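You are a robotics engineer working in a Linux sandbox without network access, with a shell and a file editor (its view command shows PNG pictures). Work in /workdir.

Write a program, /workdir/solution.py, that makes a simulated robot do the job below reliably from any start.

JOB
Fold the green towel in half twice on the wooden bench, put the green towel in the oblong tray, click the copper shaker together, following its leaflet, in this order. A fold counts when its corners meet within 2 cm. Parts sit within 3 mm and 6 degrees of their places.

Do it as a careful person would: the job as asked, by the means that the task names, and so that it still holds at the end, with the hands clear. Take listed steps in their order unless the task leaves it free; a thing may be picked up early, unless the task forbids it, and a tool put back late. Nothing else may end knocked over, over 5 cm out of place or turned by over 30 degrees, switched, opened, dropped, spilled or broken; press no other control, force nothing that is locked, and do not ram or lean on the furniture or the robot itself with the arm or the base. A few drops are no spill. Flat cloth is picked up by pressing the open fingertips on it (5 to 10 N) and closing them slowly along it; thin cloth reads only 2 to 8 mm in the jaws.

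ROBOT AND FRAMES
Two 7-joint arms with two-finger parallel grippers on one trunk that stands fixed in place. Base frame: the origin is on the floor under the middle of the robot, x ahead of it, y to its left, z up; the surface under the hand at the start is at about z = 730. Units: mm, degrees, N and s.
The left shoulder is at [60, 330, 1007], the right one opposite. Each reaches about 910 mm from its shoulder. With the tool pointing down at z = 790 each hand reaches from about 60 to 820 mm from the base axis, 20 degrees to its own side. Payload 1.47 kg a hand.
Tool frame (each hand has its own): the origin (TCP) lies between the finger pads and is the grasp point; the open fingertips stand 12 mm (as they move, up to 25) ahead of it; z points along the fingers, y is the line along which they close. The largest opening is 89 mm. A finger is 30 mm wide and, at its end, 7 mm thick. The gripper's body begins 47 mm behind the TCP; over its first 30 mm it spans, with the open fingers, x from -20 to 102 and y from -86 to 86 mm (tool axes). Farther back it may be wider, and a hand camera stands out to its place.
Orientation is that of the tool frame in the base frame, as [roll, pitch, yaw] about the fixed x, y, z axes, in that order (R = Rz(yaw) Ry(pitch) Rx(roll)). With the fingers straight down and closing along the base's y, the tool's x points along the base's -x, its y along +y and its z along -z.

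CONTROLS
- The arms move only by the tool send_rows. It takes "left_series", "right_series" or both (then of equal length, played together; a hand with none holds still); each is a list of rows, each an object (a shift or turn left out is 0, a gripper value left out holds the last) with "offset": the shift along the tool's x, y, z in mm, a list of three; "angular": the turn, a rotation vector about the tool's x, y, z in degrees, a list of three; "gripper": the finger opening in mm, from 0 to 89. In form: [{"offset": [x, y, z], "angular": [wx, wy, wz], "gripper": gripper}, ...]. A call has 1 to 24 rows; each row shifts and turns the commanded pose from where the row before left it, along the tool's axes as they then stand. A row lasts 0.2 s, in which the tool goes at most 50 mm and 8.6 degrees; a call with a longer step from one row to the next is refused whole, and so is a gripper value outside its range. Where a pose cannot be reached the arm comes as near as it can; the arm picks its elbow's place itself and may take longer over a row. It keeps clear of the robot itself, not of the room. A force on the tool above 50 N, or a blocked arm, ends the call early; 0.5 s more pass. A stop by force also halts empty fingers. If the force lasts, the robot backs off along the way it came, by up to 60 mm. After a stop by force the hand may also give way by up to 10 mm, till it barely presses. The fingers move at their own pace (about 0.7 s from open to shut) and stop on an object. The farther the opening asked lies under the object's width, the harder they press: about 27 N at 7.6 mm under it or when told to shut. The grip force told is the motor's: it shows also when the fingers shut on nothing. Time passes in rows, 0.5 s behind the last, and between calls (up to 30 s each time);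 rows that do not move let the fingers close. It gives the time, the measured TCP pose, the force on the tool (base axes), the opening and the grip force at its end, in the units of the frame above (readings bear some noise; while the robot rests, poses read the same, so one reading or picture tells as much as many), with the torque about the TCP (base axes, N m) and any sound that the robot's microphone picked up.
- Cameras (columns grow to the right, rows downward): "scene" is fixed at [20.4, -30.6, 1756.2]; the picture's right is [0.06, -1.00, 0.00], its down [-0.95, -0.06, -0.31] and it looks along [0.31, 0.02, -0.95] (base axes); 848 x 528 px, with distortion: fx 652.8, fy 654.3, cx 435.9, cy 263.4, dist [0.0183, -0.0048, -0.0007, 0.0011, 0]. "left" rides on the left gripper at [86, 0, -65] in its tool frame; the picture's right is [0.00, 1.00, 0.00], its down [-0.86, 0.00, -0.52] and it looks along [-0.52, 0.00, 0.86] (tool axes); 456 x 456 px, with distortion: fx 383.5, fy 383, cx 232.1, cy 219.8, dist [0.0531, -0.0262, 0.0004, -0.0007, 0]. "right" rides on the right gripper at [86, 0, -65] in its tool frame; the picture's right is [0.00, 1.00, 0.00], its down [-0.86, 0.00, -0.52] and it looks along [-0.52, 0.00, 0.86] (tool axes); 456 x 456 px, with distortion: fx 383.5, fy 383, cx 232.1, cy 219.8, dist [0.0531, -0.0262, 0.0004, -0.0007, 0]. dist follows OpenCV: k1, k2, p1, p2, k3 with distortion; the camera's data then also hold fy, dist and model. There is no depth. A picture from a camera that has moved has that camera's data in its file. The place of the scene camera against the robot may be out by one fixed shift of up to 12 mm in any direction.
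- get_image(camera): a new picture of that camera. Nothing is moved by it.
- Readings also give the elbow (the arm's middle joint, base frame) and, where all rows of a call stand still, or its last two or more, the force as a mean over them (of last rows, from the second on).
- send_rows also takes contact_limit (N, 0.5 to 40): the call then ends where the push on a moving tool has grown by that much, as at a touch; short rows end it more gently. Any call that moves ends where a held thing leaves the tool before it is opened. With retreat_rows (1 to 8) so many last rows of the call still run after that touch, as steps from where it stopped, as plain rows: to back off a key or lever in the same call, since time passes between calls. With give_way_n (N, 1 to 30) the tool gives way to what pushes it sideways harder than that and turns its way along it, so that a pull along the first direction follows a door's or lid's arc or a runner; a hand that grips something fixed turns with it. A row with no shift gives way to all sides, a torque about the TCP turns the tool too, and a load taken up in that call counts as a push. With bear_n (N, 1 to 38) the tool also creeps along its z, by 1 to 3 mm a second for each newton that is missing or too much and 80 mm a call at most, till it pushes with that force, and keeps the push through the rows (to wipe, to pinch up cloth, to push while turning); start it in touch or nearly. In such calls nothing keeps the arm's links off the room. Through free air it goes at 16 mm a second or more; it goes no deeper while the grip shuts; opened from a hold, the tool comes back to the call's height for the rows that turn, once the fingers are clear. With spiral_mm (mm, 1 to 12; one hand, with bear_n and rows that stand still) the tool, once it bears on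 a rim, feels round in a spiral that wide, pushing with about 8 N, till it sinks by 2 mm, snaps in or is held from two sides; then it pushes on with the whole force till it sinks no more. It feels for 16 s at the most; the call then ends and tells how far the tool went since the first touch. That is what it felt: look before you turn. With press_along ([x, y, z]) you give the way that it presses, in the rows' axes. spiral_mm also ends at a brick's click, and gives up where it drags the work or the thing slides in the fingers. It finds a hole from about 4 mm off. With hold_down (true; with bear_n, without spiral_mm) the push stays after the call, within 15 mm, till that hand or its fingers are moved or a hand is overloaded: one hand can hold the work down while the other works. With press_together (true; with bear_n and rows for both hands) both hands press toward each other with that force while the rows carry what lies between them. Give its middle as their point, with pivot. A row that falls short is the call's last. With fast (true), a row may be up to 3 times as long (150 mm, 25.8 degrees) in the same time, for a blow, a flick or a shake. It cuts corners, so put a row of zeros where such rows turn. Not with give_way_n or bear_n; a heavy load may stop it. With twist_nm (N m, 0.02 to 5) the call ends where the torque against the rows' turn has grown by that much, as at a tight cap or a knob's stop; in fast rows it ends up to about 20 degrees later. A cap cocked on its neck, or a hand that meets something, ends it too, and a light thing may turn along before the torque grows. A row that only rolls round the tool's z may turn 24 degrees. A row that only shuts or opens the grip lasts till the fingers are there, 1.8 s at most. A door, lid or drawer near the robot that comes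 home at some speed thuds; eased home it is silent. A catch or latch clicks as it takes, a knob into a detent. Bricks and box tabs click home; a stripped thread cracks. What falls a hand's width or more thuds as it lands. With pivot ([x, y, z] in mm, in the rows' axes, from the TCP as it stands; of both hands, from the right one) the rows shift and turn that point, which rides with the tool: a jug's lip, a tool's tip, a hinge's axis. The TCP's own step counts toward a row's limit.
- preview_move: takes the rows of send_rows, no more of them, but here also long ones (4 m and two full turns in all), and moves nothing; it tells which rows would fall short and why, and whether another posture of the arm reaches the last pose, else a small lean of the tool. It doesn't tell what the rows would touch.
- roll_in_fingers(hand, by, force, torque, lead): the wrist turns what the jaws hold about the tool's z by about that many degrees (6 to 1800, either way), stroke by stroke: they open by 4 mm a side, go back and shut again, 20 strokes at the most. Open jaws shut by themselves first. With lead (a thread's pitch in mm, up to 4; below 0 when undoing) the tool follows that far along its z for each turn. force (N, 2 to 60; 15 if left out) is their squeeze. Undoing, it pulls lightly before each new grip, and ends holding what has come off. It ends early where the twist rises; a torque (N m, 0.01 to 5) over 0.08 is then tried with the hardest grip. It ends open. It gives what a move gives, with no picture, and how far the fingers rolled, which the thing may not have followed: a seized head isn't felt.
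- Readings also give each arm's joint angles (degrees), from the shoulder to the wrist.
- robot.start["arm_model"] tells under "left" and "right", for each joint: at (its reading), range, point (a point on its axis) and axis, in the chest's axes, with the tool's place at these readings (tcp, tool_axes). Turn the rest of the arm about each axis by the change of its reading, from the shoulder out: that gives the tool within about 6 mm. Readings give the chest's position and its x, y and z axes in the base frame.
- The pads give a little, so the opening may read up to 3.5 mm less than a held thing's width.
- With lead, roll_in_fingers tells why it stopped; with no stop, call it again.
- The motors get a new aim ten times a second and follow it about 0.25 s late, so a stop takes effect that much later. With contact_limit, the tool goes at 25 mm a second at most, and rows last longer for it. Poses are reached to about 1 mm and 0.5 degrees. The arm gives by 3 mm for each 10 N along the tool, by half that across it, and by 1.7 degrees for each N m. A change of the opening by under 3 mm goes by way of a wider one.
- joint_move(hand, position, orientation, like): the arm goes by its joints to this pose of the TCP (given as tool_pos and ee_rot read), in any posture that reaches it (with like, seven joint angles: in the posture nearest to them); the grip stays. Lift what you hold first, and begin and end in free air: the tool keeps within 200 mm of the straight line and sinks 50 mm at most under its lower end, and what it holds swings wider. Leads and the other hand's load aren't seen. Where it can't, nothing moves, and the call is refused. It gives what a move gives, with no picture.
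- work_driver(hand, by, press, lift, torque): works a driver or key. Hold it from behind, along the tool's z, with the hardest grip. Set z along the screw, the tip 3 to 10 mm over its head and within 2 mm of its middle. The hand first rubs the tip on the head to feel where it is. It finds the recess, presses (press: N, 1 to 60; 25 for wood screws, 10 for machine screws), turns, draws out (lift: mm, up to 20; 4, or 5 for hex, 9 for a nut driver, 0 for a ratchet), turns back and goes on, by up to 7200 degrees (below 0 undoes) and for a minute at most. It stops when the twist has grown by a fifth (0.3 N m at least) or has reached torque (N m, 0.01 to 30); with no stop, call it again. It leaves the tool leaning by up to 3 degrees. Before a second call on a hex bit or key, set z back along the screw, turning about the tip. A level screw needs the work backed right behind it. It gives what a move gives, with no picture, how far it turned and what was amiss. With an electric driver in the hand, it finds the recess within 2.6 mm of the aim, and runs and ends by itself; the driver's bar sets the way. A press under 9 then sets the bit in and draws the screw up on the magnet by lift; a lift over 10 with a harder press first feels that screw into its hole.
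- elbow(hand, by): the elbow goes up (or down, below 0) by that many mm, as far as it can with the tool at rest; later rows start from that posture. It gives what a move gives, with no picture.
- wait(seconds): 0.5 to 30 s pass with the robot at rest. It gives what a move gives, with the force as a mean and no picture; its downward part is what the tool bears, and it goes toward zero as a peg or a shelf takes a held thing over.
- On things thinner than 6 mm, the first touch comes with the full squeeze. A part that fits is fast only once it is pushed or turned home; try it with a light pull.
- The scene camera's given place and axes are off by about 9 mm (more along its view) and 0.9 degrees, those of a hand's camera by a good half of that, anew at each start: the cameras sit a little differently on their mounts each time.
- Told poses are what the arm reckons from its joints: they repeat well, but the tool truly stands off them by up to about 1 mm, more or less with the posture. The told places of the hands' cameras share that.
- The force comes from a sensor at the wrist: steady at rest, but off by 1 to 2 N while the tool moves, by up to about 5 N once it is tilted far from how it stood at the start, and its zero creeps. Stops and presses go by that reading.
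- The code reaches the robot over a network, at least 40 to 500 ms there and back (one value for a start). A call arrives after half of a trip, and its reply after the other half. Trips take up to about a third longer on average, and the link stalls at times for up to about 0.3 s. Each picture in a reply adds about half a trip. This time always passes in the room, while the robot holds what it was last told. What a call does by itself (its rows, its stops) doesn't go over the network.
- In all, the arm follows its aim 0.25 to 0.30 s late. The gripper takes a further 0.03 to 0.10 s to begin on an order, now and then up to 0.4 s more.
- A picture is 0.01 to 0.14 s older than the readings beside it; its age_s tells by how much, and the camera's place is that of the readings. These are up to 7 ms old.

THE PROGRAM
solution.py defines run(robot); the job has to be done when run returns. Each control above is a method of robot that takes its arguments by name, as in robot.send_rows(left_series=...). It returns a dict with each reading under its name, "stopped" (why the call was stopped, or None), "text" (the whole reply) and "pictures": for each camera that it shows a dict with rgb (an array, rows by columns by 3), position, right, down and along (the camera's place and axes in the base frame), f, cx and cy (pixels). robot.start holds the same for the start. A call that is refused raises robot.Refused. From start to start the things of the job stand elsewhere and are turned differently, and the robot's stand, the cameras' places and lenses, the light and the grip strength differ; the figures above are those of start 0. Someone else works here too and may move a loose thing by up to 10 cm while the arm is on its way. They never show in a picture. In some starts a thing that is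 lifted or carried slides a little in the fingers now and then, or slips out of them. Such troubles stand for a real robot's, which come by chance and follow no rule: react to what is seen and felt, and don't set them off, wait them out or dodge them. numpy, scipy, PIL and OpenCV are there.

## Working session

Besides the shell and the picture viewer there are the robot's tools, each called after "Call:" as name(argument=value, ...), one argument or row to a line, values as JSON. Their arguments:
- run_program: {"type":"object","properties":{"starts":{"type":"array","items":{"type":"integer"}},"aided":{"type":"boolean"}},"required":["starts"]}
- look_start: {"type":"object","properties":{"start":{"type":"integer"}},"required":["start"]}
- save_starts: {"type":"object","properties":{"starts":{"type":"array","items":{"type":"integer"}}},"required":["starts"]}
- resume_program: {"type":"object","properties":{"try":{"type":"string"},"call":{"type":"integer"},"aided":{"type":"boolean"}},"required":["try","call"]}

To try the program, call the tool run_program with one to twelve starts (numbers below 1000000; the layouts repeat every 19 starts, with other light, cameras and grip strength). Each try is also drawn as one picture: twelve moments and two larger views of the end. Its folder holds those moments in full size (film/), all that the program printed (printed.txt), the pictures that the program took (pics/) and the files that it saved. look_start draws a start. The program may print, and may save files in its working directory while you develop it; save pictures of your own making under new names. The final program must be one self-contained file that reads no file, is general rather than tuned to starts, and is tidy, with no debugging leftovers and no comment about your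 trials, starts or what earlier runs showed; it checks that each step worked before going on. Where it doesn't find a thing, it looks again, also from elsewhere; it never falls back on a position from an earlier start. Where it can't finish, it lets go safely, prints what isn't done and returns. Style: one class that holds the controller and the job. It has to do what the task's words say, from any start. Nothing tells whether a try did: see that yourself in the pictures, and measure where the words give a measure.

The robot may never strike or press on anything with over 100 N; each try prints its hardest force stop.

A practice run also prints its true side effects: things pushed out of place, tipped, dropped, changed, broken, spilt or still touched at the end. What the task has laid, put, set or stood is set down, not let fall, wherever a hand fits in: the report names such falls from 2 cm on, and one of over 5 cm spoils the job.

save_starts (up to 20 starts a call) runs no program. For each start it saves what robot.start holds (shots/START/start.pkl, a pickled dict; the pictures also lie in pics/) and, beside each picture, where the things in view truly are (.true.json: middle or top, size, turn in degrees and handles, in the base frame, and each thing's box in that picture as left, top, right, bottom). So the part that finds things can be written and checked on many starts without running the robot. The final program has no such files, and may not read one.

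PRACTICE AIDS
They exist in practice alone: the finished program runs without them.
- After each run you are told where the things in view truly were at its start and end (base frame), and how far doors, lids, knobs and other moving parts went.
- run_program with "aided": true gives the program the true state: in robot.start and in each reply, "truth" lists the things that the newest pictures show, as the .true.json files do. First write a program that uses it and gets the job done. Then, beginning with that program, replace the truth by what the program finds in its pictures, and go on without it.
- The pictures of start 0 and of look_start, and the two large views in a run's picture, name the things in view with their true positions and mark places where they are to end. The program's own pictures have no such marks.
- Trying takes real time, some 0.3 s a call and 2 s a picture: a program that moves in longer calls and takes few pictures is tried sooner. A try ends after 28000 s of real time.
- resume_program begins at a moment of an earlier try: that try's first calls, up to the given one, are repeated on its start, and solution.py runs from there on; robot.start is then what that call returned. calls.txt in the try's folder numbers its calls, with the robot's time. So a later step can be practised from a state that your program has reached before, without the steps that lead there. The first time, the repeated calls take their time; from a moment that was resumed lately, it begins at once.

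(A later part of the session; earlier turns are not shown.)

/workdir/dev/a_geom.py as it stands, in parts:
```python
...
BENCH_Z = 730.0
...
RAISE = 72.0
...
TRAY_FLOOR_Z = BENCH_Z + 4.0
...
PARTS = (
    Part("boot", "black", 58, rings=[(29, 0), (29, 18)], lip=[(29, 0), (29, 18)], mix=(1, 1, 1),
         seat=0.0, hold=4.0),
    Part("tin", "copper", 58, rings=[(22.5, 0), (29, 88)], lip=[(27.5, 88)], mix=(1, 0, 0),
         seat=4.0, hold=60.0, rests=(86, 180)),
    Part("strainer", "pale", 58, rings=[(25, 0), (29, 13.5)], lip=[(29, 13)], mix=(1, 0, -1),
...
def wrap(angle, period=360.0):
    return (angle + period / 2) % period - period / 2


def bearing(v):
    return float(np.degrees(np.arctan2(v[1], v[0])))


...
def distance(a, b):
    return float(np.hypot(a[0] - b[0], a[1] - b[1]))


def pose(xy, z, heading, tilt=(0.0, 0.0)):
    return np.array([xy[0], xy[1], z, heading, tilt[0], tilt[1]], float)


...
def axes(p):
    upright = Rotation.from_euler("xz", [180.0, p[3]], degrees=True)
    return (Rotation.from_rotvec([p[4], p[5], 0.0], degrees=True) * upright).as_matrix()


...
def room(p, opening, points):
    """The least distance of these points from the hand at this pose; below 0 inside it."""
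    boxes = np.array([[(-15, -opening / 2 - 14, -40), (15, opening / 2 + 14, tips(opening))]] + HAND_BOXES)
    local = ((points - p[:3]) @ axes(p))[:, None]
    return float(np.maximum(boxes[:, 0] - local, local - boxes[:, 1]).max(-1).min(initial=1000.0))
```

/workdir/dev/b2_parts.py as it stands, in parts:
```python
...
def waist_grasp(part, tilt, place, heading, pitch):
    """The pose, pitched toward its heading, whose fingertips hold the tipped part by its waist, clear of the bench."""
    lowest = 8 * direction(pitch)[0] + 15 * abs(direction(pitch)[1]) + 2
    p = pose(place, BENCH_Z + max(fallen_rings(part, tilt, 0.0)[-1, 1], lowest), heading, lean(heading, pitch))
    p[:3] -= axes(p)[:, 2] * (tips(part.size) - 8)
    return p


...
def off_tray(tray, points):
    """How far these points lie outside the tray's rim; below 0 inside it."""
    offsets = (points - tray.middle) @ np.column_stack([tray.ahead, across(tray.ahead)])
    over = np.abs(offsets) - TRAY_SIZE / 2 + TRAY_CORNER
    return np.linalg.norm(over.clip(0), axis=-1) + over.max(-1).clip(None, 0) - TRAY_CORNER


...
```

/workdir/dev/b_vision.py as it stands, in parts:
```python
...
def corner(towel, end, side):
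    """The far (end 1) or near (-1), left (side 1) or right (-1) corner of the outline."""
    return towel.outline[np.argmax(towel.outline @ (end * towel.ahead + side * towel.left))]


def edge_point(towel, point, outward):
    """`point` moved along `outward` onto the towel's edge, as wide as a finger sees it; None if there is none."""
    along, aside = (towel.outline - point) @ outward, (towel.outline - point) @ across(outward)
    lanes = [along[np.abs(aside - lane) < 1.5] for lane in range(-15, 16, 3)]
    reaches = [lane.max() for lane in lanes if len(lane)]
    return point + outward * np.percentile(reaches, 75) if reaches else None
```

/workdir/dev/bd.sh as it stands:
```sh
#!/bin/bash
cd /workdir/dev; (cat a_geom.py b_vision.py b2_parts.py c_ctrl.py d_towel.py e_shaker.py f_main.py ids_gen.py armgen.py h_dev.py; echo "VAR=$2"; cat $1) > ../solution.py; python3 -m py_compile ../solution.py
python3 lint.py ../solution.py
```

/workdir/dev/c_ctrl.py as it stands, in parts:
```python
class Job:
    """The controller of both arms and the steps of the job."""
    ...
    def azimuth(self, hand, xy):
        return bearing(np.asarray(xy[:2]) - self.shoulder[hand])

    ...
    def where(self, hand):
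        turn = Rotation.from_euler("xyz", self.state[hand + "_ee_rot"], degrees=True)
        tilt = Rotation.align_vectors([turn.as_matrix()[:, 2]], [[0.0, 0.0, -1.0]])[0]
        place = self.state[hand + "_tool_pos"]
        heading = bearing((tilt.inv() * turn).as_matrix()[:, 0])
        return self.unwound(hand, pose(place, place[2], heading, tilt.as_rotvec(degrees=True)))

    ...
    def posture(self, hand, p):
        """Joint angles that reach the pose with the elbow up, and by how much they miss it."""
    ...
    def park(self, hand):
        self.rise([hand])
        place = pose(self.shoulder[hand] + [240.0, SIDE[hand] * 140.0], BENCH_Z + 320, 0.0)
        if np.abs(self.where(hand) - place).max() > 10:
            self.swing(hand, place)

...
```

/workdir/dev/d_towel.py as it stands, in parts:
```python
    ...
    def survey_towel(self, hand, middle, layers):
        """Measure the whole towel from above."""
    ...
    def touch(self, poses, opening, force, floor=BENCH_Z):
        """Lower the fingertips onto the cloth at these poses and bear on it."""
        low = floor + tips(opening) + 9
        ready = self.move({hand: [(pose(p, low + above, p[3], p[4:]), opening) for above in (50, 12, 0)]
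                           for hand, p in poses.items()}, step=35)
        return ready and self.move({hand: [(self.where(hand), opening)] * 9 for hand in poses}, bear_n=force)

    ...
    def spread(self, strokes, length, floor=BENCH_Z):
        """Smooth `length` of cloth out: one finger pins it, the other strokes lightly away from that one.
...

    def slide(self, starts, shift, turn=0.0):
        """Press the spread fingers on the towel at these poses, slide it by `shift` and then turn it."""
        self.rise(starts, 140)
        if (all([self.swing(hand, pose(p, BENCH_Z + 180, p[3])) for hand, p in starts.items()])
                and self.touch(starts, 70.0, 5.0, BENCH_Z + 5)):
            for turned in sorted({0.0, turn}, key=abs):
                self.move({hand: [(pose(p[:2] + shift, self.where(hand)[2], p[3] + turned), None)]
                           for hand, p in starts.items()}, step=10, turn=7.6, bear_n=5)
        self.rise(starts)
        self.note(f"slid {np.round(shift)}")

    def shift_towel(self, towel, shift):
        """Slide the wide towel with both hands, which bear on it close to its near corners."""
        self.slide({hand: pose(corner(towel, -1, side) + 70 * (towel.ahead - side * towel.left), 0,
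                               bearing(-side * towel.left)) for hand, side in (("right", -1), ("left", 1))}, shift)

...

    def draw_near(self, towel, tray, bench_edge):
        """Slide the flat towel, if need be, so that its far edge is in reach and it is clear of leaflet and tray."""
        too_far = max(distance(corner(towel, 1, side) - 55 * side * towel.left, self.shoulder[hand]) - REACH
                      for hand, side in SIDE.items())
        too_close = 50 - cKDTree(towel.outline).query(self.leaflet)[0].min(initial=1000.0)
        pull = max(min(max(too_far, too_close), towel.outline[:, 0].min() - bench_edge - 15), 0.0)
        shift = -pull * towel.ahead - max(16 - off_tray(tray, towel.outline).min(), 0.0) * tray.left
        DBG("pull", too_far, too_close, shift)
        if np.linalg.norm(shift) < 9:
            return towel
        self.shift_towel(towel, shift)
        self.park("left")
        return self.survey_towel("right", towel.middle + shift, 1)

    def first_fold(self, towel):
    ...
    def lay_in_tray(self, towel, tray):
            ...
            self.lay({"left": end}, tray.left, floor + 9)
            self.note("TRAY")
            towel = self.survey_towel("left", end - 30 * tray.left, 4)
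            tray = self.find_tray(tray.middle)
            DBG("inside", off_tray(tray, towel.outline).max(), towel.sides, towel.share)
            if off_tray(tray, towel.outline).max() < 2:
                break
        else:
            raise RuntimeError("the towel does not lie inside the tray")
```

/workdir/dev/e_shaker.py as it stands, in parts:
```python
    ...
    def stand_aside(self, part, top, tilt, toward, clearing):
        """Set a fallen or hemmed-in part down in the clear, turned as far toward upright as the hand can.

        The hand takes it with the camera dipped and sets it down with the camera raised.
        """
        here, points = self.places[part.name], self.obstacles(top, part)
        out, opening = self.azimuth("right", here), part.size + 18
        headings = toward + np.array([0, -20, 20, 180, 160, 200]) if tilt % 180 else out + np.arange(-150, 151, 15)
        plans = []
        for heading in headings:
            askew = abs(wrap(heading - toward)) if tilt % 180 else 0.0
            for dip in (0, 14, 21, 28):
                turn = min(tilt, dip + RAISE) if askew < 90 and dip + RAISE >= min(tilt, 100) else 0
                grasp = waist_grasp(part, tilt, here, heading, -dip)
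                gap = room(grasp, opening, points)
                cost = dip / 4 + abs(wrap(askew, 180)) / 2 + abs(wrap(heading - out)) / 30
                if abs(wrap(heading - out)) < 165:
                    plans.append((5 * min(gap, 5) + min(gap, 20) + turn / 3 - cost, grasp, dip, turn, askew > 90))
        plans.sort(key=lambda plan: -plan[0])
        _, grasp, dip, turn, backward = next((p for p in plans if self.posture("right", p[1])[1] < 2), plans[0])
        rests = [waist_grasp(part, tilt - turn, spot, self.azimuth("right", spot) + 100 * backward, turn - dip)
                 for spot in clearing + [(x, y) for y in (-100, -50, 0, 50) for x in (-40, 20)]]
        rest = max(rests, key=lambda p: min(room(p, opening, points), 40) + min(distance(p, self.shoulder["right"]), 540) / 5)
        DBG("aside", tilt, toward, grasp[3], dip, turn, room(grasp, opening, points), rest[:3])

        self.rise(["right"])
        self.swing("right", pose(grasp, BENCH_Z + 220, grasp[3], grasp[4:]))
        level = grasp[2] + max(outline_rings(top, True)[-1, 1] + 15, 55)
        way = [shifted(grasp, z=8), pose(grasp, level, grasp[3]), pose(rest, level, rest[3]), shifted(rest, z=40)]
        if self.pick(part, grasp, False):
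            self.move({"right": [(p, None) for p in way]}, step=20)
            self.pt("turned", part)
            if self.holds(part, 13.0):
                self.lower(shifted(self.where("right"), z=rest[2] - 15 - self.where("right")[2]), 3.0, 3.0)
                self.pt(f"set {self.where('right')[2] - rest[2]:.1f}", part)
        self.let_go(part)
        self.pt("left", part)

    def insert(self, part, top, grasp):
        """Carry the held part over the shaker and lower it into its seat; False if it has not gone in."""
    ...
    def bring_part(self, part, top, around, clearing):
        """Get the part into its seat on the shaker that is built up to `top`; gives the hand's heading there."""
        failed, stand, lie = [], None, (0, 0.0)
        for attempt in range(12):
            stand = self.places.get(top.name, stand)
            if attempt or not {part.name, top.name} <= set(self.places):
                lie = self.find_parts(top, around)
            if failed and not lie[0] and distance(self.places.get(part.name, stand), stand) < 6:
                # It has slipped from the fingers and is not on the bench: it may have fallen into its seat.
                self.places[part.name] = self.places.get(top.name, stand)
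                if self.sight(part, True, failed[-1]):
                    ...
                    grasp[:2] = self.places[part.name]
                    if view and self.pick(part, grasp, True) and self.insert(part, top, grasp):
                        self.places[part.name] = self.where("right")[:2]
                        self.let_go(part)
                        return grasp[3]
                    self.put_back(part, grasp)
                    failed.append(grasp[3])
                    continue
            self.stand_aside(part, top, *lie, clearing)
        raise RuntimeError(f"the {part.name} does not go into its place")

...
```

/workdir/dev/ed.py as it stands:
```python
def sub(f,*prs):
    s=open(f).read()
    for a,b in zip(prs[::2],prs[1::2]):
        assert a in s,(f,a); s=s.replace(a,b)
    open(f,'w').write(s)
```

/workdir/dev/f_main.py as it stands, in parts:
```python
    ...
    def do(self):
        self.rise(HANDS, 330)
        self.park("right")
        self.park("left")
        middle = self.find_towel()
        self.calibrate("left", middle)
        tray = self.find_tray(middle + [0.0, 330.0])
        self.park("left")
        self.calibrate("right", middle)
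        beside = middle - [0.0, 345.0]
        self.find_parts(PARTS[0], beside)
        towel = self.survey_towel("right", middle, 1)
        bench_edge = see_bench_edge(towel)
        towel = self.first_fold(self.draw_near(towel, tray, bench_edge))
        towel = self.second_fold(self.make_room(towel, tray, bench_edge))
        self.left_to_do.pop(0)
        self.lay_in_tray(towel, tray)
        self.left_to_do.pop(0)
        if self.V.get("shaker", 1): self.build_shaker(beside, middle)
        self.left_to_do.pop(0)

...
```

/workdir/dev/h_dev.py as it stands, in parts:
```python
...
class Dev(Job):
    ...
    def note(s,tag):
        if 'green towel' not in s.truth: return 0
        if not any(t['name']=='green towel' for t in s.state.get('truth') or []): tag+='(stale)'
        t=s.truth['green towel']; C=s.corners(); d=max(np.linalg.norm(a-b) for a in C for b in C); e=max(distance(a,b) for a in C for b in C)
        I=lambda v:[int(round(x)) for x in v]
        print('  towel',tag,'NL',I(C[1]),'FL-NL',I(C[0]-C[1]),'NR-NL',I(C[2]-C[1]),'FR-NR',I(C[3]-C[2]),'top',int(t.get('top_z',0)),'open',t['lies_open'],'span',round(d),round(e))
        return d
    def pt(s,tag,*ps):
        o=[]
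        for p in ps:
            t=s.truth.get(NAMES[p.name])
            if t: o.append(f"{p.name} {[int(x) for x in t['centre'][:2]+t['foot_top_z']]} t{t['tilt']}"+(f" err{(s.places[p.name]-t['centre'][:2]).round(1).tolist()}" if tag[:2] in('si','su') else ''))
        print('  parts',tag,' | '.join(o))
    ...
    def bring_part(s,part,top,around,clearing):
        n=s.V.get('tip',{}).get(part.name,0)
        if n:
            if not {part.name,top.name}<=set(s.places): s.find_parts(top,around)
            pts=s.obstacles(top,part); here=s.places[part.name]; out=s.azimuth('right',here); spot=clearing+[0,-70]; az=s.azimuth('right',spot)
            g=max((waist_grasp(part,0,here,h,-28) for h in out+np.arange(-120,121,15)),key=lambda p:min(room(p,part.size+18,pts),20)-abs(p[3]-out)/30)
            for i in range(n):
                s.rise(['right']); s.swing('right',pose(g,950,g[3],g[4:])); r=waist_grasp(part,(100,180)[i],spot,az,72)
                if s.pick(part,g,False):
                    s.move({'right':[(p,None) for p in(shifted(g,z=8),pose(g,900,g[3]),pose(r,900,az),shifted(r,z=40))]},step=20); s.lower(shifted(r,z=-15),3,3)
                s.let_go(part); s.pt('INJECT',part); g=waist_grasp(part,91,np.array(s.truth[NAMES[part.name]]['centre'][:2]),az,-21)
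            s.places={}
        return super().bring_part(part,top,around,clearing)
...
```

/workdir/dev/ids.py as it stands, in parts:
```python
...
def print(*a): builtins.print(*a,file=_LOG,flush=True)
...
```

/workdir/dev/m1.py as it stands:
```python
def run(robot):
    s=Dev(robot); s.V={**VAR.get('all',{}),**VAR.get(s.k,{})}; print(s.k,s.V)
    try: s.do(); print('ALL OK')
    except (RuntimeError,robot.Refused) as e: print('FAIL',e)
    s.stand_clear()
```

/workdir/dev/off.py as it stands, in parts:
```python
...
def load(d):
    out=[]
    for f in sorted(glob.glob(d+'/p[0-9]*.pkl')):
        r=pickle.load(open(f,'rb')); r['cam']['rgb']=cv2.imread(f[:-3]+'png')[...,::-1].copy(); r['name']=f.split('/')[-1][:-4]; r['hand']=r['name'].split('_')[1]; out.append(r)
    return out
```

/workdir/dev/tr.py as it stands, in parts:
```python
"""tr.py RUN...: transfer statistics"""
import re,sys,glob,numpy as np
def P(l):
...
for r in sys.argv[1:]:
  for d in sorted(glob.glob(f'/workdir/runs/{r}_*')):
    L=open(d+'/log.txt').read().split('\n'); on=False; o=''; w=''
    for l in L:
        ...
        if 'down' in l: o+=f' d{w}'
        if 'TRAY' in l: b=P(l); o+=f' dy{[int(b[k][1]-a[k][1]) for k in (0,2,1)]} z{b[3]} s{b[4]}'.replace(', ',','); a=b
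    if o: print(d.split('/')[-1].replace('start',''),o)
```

View /workdir/my/a.png

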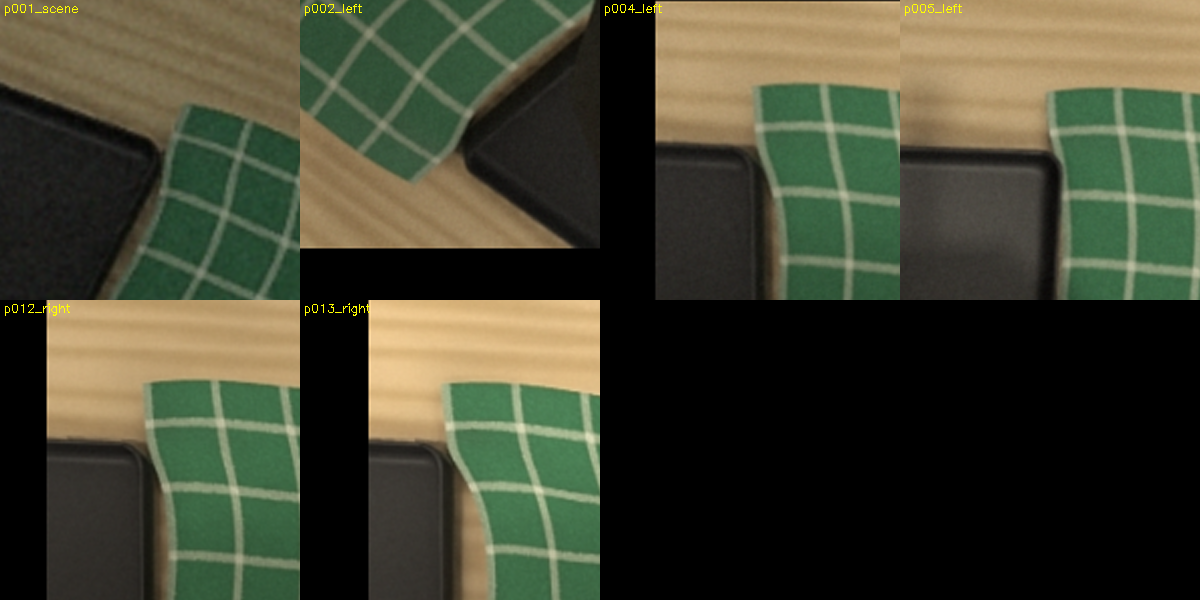

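```bash
cd /workdir/dev; cat > /tmp/w.py <<'E'
import pickle,sys,numpy as np
sys.path.insert(0,'/tmp'); from fk import fk
def DBG(*a):pass
exec(''.join(open('/workdir/dev/'+f).read() for f in('a_geom.py','b_vision.py','b2_parts.py','c_ctrl.py')))
j=Job(SimpleNamespace(start=pickle.load(open('/workdir/shots/7/start.pkl','rb'))))
print(j.arm_model['right']['range'])
for spot in ((360,-60),(420,100),(500,0),(560,-100),(580,60)):
  for dh in (-45,-60,-80,-100):
    p=waist_grasp(PARTS[3],0,np.array(spot),j.azimuth('right',spot)+dh,72)
    a,m=j.posture('right',p); P,A=fk(a)
    print(spot,round(distance(spot,j.shoulder['right'])),dh,'miss',round(m,1),a.round().astype(int).tolist(),'wrist',(P[5]-[0,0,730]).round().tolist(),'local',((P[5]-p[:3])@axes(p)).round().tolist())
E
python3 /tmp/w.py; python3 - <<'E'
import json,glob
o=[]
for k in range(19):
    for f in glob.glob(f'/workdir/shots/{k}/pics/*scene*.true.json'):
        t=json.load(open(f)); t=t if isinstance(t,list) else t.get('things',t)
        o.append((k,[[int(v) for v in x['centre'][:2]] for x in t if x['name']=='green towel']))
print(o)
E
```

```text
[[-175.0, 175.0], [-116.0, 118.0], [-175.0, 175.0], [-3.0, 181.0], [-175.0, 175.0], [-95.0, 178.0], [-175.0, 175.0]]
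(360, -60) 404 -45 miss 0.1 [61, 30, 13, 148, -104, 77, 175] wrist [137.0, -55.0, 171.0] local [76.0, 7.0, -247.0]
(360, -60) 404 -60 miss 0.0 [76, 33, 0, 137, -83, 73, 170] wrist [144.0, -4.0, 170.0] local [75.0, 13.0, -247.0]
(360, -60) 404 -80 miss 0.0 [74, 39, 0, 123, -64, 79, 163] wrist [170.0, 61.0, 168.0] local [73.0, 22.0, -247.0]
(360, -60) 404 -100 miss 0.0 [70, 47, 0, 106, -48, 89, 159] wrist [219.0, 116.0, 167.0] local [71.0, 27.0, -247.0]
(420, 100) 561 -45 miss 0.0 [70, 40, 0, 122, -108, 65, 162] wrist [199.0, 56.0, 168.0] local [72.0, 24.0, -247.0]
(420, 100) 561 -60 miss 0.0 [73, 45, 0, 110, -89, 71, 155] wrist [193.0, 107.0, 164.0] local [69.0, 33.0, -247.0]
(420, 100) 561 -80 miss 0.0 [74, 55, 0, 91, -68, 83, 147] wrist [203.0, 177.0, 160.0] local [64.0, 42.0, -247.0]
(420, 100) 561 -100 miss 0.0 [73, 70, 0, 62, -54, 100, 141] wrist [236.0, 244.0, 155.0] local [59.0, 48.0, -247.0]
(500, 0) 550 -45 miss 0.0 [58, 39, 0, 124, -108, 66, 163] wrist [275.0, 9.0, 168.0] local [73.0, 23.0, -247.0]
(500, 0) 550 -60 miss 0.0 [60, 44, 0, 113, -89, 71, 156] wrist [281.0, 60.0, 165.0] local [70.0, 31.0, -247.0]
(500, 0) 550 -80 miss 0.0 [61, 54, 0, 93, -68, 83, 148] wrist [307.0, 126.0, 160.0] local [65.0, 40.0, -247.0]
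(500, 0) 550 -100 miss 0.0 [60, 68, 0, 66, -54, 99, 142] wrist [356.0, 182.0, 156.0] local [60.0, 46.0, -247.0]
(560, -100) 550 -45 miss 0.0 [45, 39, 0, 124, -108, 66, 163] wrist [342.0, -44.0, 168.0] local [73.0, 23.0, -247.0]
(560, -100) 550 -60 miss 0.0 [48, 44, 0, 112, -89, 71, 156] wrist [358.0, 4.0, 165.0] local [69.0, 31.0, -247.0]
(560, -100) 550 -80 miss 0.0 [49, 54, 0, 93, -68, 83, 148] wrist [398.0, 63.0, 160.0] local [65.0, 40.0, -247.0]
(560, -100) 550 -100 miss 0.0 [48, 68, 0, 66, -54, 99, 142] wrist [457.0, 109.0, 156.0] local [60.0, 46.0, -247.0]
(580, 60) 650 -45 miss 0.0 [53, 49, 0, 103, -107, 61, 152] wrist [352.0, 57.0, 163.0] local [67.0, 36.0, -247.0]
(580, 60) 650 -60 miss 0.0 [56, 56, 0, 90, -88, 69, 144] wrist [353.0, 108.0, 158.0] local [62.0, 45.0, -247.0]
(580, 60) 650 -80 miss 0.0 [58, 70, 0, 63, -69, 86, 134] wrist [375.0, 177.0, 149.0] local [53.0, 55.0, -247.0]
(580, 60) 650 -100 miss 27.4 [66, 96, -48, 23, -13, 99, 116] wrist [393.0, 210.0, 140.0] local [48.0, 99.0, -233.0]
[(0, [[405, 29]]), (1, [[537, 39]]), (2, [[505, 29]]), (3, [[616, -54]]), (4, [[455, 29]]), (5, [[517, 37]]), (6, [[421, 38]]), (7, [[520, 128]]), (8, [[605, -71]]), (9, [[534, 84]]), (10, [[451, 96]]), (11, [[455, 79]]), (12, [[628, -33]]), (13, [[610, -12]]), (14, [[457, 92]]), (15, [[585, 38]]), (16, [[505, 129]]), (17, [[568, -44]]), (18, [[543, 72]])]
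```

```bash
cd /workdir/dev; python3 - <<'E'
from ed import sub
sub('e_shaker.py',
'''        The hand takes it with the camera dipped and sets it down with the camera raised.
''','''        The hand takes it with the camera dipped and sets it down with the camera raised, pointing across
        the arm, which keeps the wrist off the bench. Gives the bearing of its top, should it still lie.
''',
'''                turn = min(tilt, dip + RAISE) if askew < 90 and dip + RAISE >= min(tilt, 100) else 0
''','''                turn = wanted if askew < 90 and dip + RAISE >= wanted else 0
''',
'''        plans = []
''','''        wanted = max((tilt - rest for rest in (0,) + part.rests if 0 < tilt - rest <= 100), default=min(tilt, 100))
        plans = []
''',
'''self.azimuth("right", spot) + 100 * backward, turn - dip)''','''self.azimuth("right", spot) - 85, turn - dip)''',
'''min(room(p, opening, points), 40) + min(distance(p, self.shoulder["right"]), 540) / 5)''','''min(room(p, opening, points), 40)
                   - abs(distance(p, self.shoulder["right"]) - 530) / 5)''',
'''        self.pt("left", part)
''','''        self.pt("left", part)
        return rest[3] + 180 * backward
''',
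'''failed, stand, lie = [], None, (0, 0.0)''','''failed, stand, lie, laid = [], None, (0, 0.0), None''',
'''            self.stand_aside(part, top, *lie, clearing)
''','''            if part.marked is not None and laid is not None:
                # Its outline is the same from both ends: the top is the one toward which it was laid.
                lie = (lie[0], laid + wrap(lie[1] - laid, 180))
            laid = self.stand_aside(part, top, *lie, clearing)
''')
sub('h_dev.py',"az=s.azimuth('right',spot)","az=s.azimuth('right',spot)-85","(100,180)[i],spot,az,72","(91,180)[i],spot,az,(63,68)[i]")
sub('d_towel.py',
'''    def slide(self, starts, shift, turn=0.0):
        """Press the spread fingers on the towel at these poses, slide it by `shift` and then turn it."""
''','''    def slide(self, starts, shift, turn=0.0, force=5.0, still=None):
        """Press the spread fingers down at these poses; all but the `still` hand slide by `shift`, then turn."""
''',
'''self.touch(starts, 70.0, 5.0, BENCH_Z + 5)''','''self.touch(starts, 70.0, force, BENCH_Z + 5)''',
'''pose(p[:2] + shift, self.where(hand)[2], p[3] + turned)''','''pose(p[:2] + shift * (hand != still), self.where(hand)[2], p[3] + turned)''',
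'''turn=7.6, bear_n=5)''','''turn=7.6, bear_n=force)''',
'''    def draw_near(self, towel, tray, bench_edge):
        """Slide the flat towel, if need be, so that its far edge is in reach and it is clear of leaflet and tray."""
''','''    def pull_free(self, towel, tray):
        """If the flat towel's edge may be caught under the tray, hold the tray down and pull the towel away."""
        for force in (7.0, 14.0, 24.0, None):
            gaps = off_tray(tray, towel.outline)
            DBG("free", gaps.min())
            if gaps.min() > 3:
                return towel
            if force:
                caught, shift = towel.outline[np.argmin(gaps)], -20 * tray.left
                self.slide({"right": pose(caught - 340 * towel.left, 0, bearing(towel.left)),
                            "left": pose((caught + 2 * tray.middle) / 3, 0, bearing(tray.left))},
                           shift, force=force, still="left")
                self.park("left")
                towel = self.survey_towel("right", towel.middle + shift, 1)
        raise RuntimeError("the towel does not come free of the tray")

    def draw_near(self, towel, bench_edge):
        """Slide the flat towel, if need be, so that its far edge is in reach and clear of the leaflet."""
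''',
'''        pull = max(min(max(too_far, too_close), towel.outline[:, 0].min() - bench_edge - 15), 0.0)
        shift = -pull * towel.ahead - max(16 - off_tray(tray, towel.outline).min(), 0.0) * tray.left
        DBG("pull", too_far, too_close, shift)
        if np.linalg.norm(shift) < 9:
            return towel
        self.shift_towel(towel, shift)
        self.park("left")
        return self.survey_towel("right", towel.middle + shift, 1)
''','''        pull = min(max(too_far, too_close), towel.outline[:, 0].min() - bench_edge - 15)
        DBG("pull", too_far, too_close, pull)
        if pull < 9:
            return towel
        self.shift_towel(towel, -pull * towel.ahead)
        self.park("left")
        return self.survey_towel("right", towel.middle - pull * towel.ahead, 1)
''',
'''        else:
            raise RuntimeError("the towel does not lie inside the tray")
''','''        else:
            raise RuntimeError("the towel does not lie inside the tray")
        for inset, lane in self.V.get("iron", ()):
            start = corner(towel, -1, 1) + lane * towel.ahead - inset * towel.left
            self.spread({"left": (start - 84 * towel.left, -towel.left, bearing(towel.ahead))}, 84, TRAY_FLOOR_Z + 5)
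            self.note("IRON")
            towel = self.survey_towel("left", towel.middle, 4)
            DBG("inside", off_tray(tray, towel.outline).max(), towel.sides)
        for inset in self.V.get("flat", ()):
            end = edge_point(towel, towel.middle, -towel.left) + inset * towel.left
            self.spread({"left": (end, towel.left, bearing(towel.ahead))}, 84, TRAY_FLOOR_Z + 5)
            self.note("FLAT")
            towel = self.survey_towel("left", towel.middle, 4)
            DBG("inside", off_tray(tray, towel.outline).max(), towel.sides)
''')
sub('f_main.py','self.draw_near(towel, tray, bench_edge)','self.draw_near(self.pull_free(towel, tray), bench_edge)')
sub('tr.py',"if 'TRAY' in l: b=P(l); o+=f' dy","if re.search('TRAY|IRON|FLAT',l): b=P(l); o+=f' {l[8]}")
E
./bd.sh m1.py "{'all':dict(shaker=0,T3=((52,0,14),),iron=((25,25),),flat=(145,)),29:dict(iron=((18,25),)),6:dict(T3=((58,0,14),)),9:dict(iron=((32,25),)),11:dict(iron=((18,25),)),17:dict(iron=((25,35),)),18:dict(T3=((66,0,14),)),2:dict(T3=((66,0,14),)),4:dict(T3=((58,0,14),))}"; python3 mock.py 6 028; tail -3 /tmp/mock/log.txt | cut -c1-200; python3 mock.py 10 031; grep -E 'free|FAIL' /tmp/mock/log.txt; python3 mock.py 16 031;  grep -E 'IRON|FLAT|FAIL|OK' /tmp/mock/log.txt
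```

```text
mock calls 153
ALL OK
#153 [park<stand_clear] joint_move t=0.0 l [300.1, 469.9, 1050.0] [0, 0, 0] F[0.0, 0.0, 0.0] w89.0 g0 J[36, -6, 6, 105, 1, 80, -138] M[0.0, 0.0, 0.0]
    !! 
mock calls 58
   dbg free -4.5
#28 [slide<pull_free] joint_move t=0.0 r [311.8, -26.5, 910.0] [89, 0, 0] F[0.0, 0.0, 0.0] w88.7 g0.1 J[73, -46, -41, 127, -28, 90, -139] M[0.0, 0.0, 0.0]
#29 [slide<pull_free] joint_move t=0.0 l [393.6, 376.1, 910.0] [88, 0, 0] F[0.0, 0.0, 0.0] w88.7 g0.1 J[29, 0, 5, 108, 0, 72, -146] M[0.0, 0.0, 0.0]
#32 [slide<pull_free] B t=0.0 l [393.6, 376.1, 762.7] [88, 0, 0] F[0.0, 0.0, 0.0] w70.0 g0 J[29, 0, 5, 108, 0, 72, -146] M[0.0, 0.0, 0.0] | r [311.3, -46.5, 762.7] [89, 0, 0] F[0.0, 0.0, 0.0] w70.0 g0 J[73, -46, -41, 127, -28, 90, -139] M[0.0, 0.0, 0.0]
#34 [park<pull_free] joint_move t=0.0 l [299.9, 470.0, 1050.0] [0, 0, 0] F[0.0, 0.0, 0.0] w70.0 g0 J[29, 0, 5, 108, 0, 72, -146] M[0.0, 0.0, 0.0]
   dbg free -1.67
#38 [slide<pull_free] joint_move t=0.0 r [550.8, -34.2, 910.0] [89, 0, 0] F[0.0, 0.0, 0.0] w89.0 g0 J[73, -46, -41, 127, -28, 90, -139] M[0.0, 0.0, 0.0]
#39 [slide<pull_free] joint_move t=0.0 l [473.3, 373.6, 910.0] [88, 0, 0] F[0.0, 0.0, 0.0] w70.0 g0 J[29, 0, 5, 108, 0, 72, -146] M[0.0, 0.0, 0.0]
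#42 [slide<pull_free] B t=0.0 l [473.3, 373.6, 762.7] [88, 0, 0] F[0.0, 0.0, 0.0] w70.0 g0 J[29, 0, 5, 108, 0, 72, -146] M[0.0, 0.0, 0.0] | r [550.2, -54.2, 762.7] [89, 0, 0] F[0.0, 0.0, 0.0] w70.0 g0 J[73, -46, -41, 127, -28, 90, -139] M[0.0, 0.0, 0.0]
#44 [park<pull_free] joint_move t=0.0 l [299.9, 470.0, 1050.0] [0, 0, 0] F[0.0, 0.0, 0.0] w70.0 g0 J[29, 0, 5, 108, 0, 72, -146] M[0.0, 0.0, 0.0]
   dbg free -1.33
#48 [slide<pull_free] joint_move t=0.0 r [552.0, -34.2, 910.0] [89, 0, 0] F[0.0, 0.0, 0.0] w89.0 g0 J[73, -46, -41, 127, -28, 90, -139] M[0.0, 0.0, 0.0]
#49 [slide<pull_free] joint_move t=0.0 l [473.6, 373.6, 910.0] [88, 0, 0] F[0.0, 0.0, 0.0] w70.0 g0 J[29, 0, 5, 108, 0, 72, -146] M[0.0, 0.0, 0.0]
#52 [slide<pull_free] B t=0.0 l [473.6, 373.6, 762.7] [89, 0, 0] F[0.0, 0.0, 0.0] w70.0 g0 J[29, 0, 5, 108, 0, 72, -146] M[0.0, 0.0, 0.0] | r [551.5, -54.2, 762.7] [89, 0, 0] F[0.0, 0.0, 0.0] w70.0 g0 J[73, -46, -41, 127, -28, 90, -139] M[0.0, 0.0, 0.0]
#54 [park<pull_free] joint_move t=0.0 l [299.9, 470.0, 1050.0] [0, 0, 0] F[0.0, 0.0, 0.0] w70.0 g0 J[29, 0, 5, 108, 0, 72, -146] M[0.0, 0.0, 0.0]
   dbg free -1.64
FAIL the towel does not come free of the tray
mock calls 90
FAIL the corners of the second fold do not meet
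```

```bash
cd /workdir/dev; python3 - <<'E'
from ed import sub
sub('d_towel.py','''                self.slide({"right": pose(caught - 340 * towel.left, 0, bearing(towel.left)),
''','''                lane = np.clip((caught - towel.middle) @ towel.ahead, -100, 100)
                self.slide({"right": pose(towel.middle + lane * towel.ahead - 140 * towel.left, 0, bearing(tray.left)),
''','(7.0, 14.0, 24.0, None)','(7.0, 10.0, 16.0, 26.0, None)')
E
./bd.sh m1.py "{'all':dict(shaker=0,T3=((52,0,14),),iron=((25,25),),flat=(145,)),1:dict(iron=((18,25),)),6:dict(T3=((58,0,14),)),9:dict(iron=((32,25),)),11:dict(iron=((18,25),)),17:dict(iron=((25,35),)),18:dict(T3=((66,0,14),)),2:dict(T3=((66,0,14),)),4:dict(T3=((58,0,14),))}"; python3 mock.py 10 031; python3 mock.py 6 028; grep -E 'IRON|FLAT|FAIL|OK' /tmp/mock/log.txt | cut -c1-60
```

```text
mock calls 68
mock calls 153
  towel IRON NL [294, 301, 735] FL-NL [-6, 13, 2] NR-NL [-1,
  towel FLAT NL [294, 301, 735] FL-NL [-6, 13, 2] NR-NL [-1,
ALL OK
```

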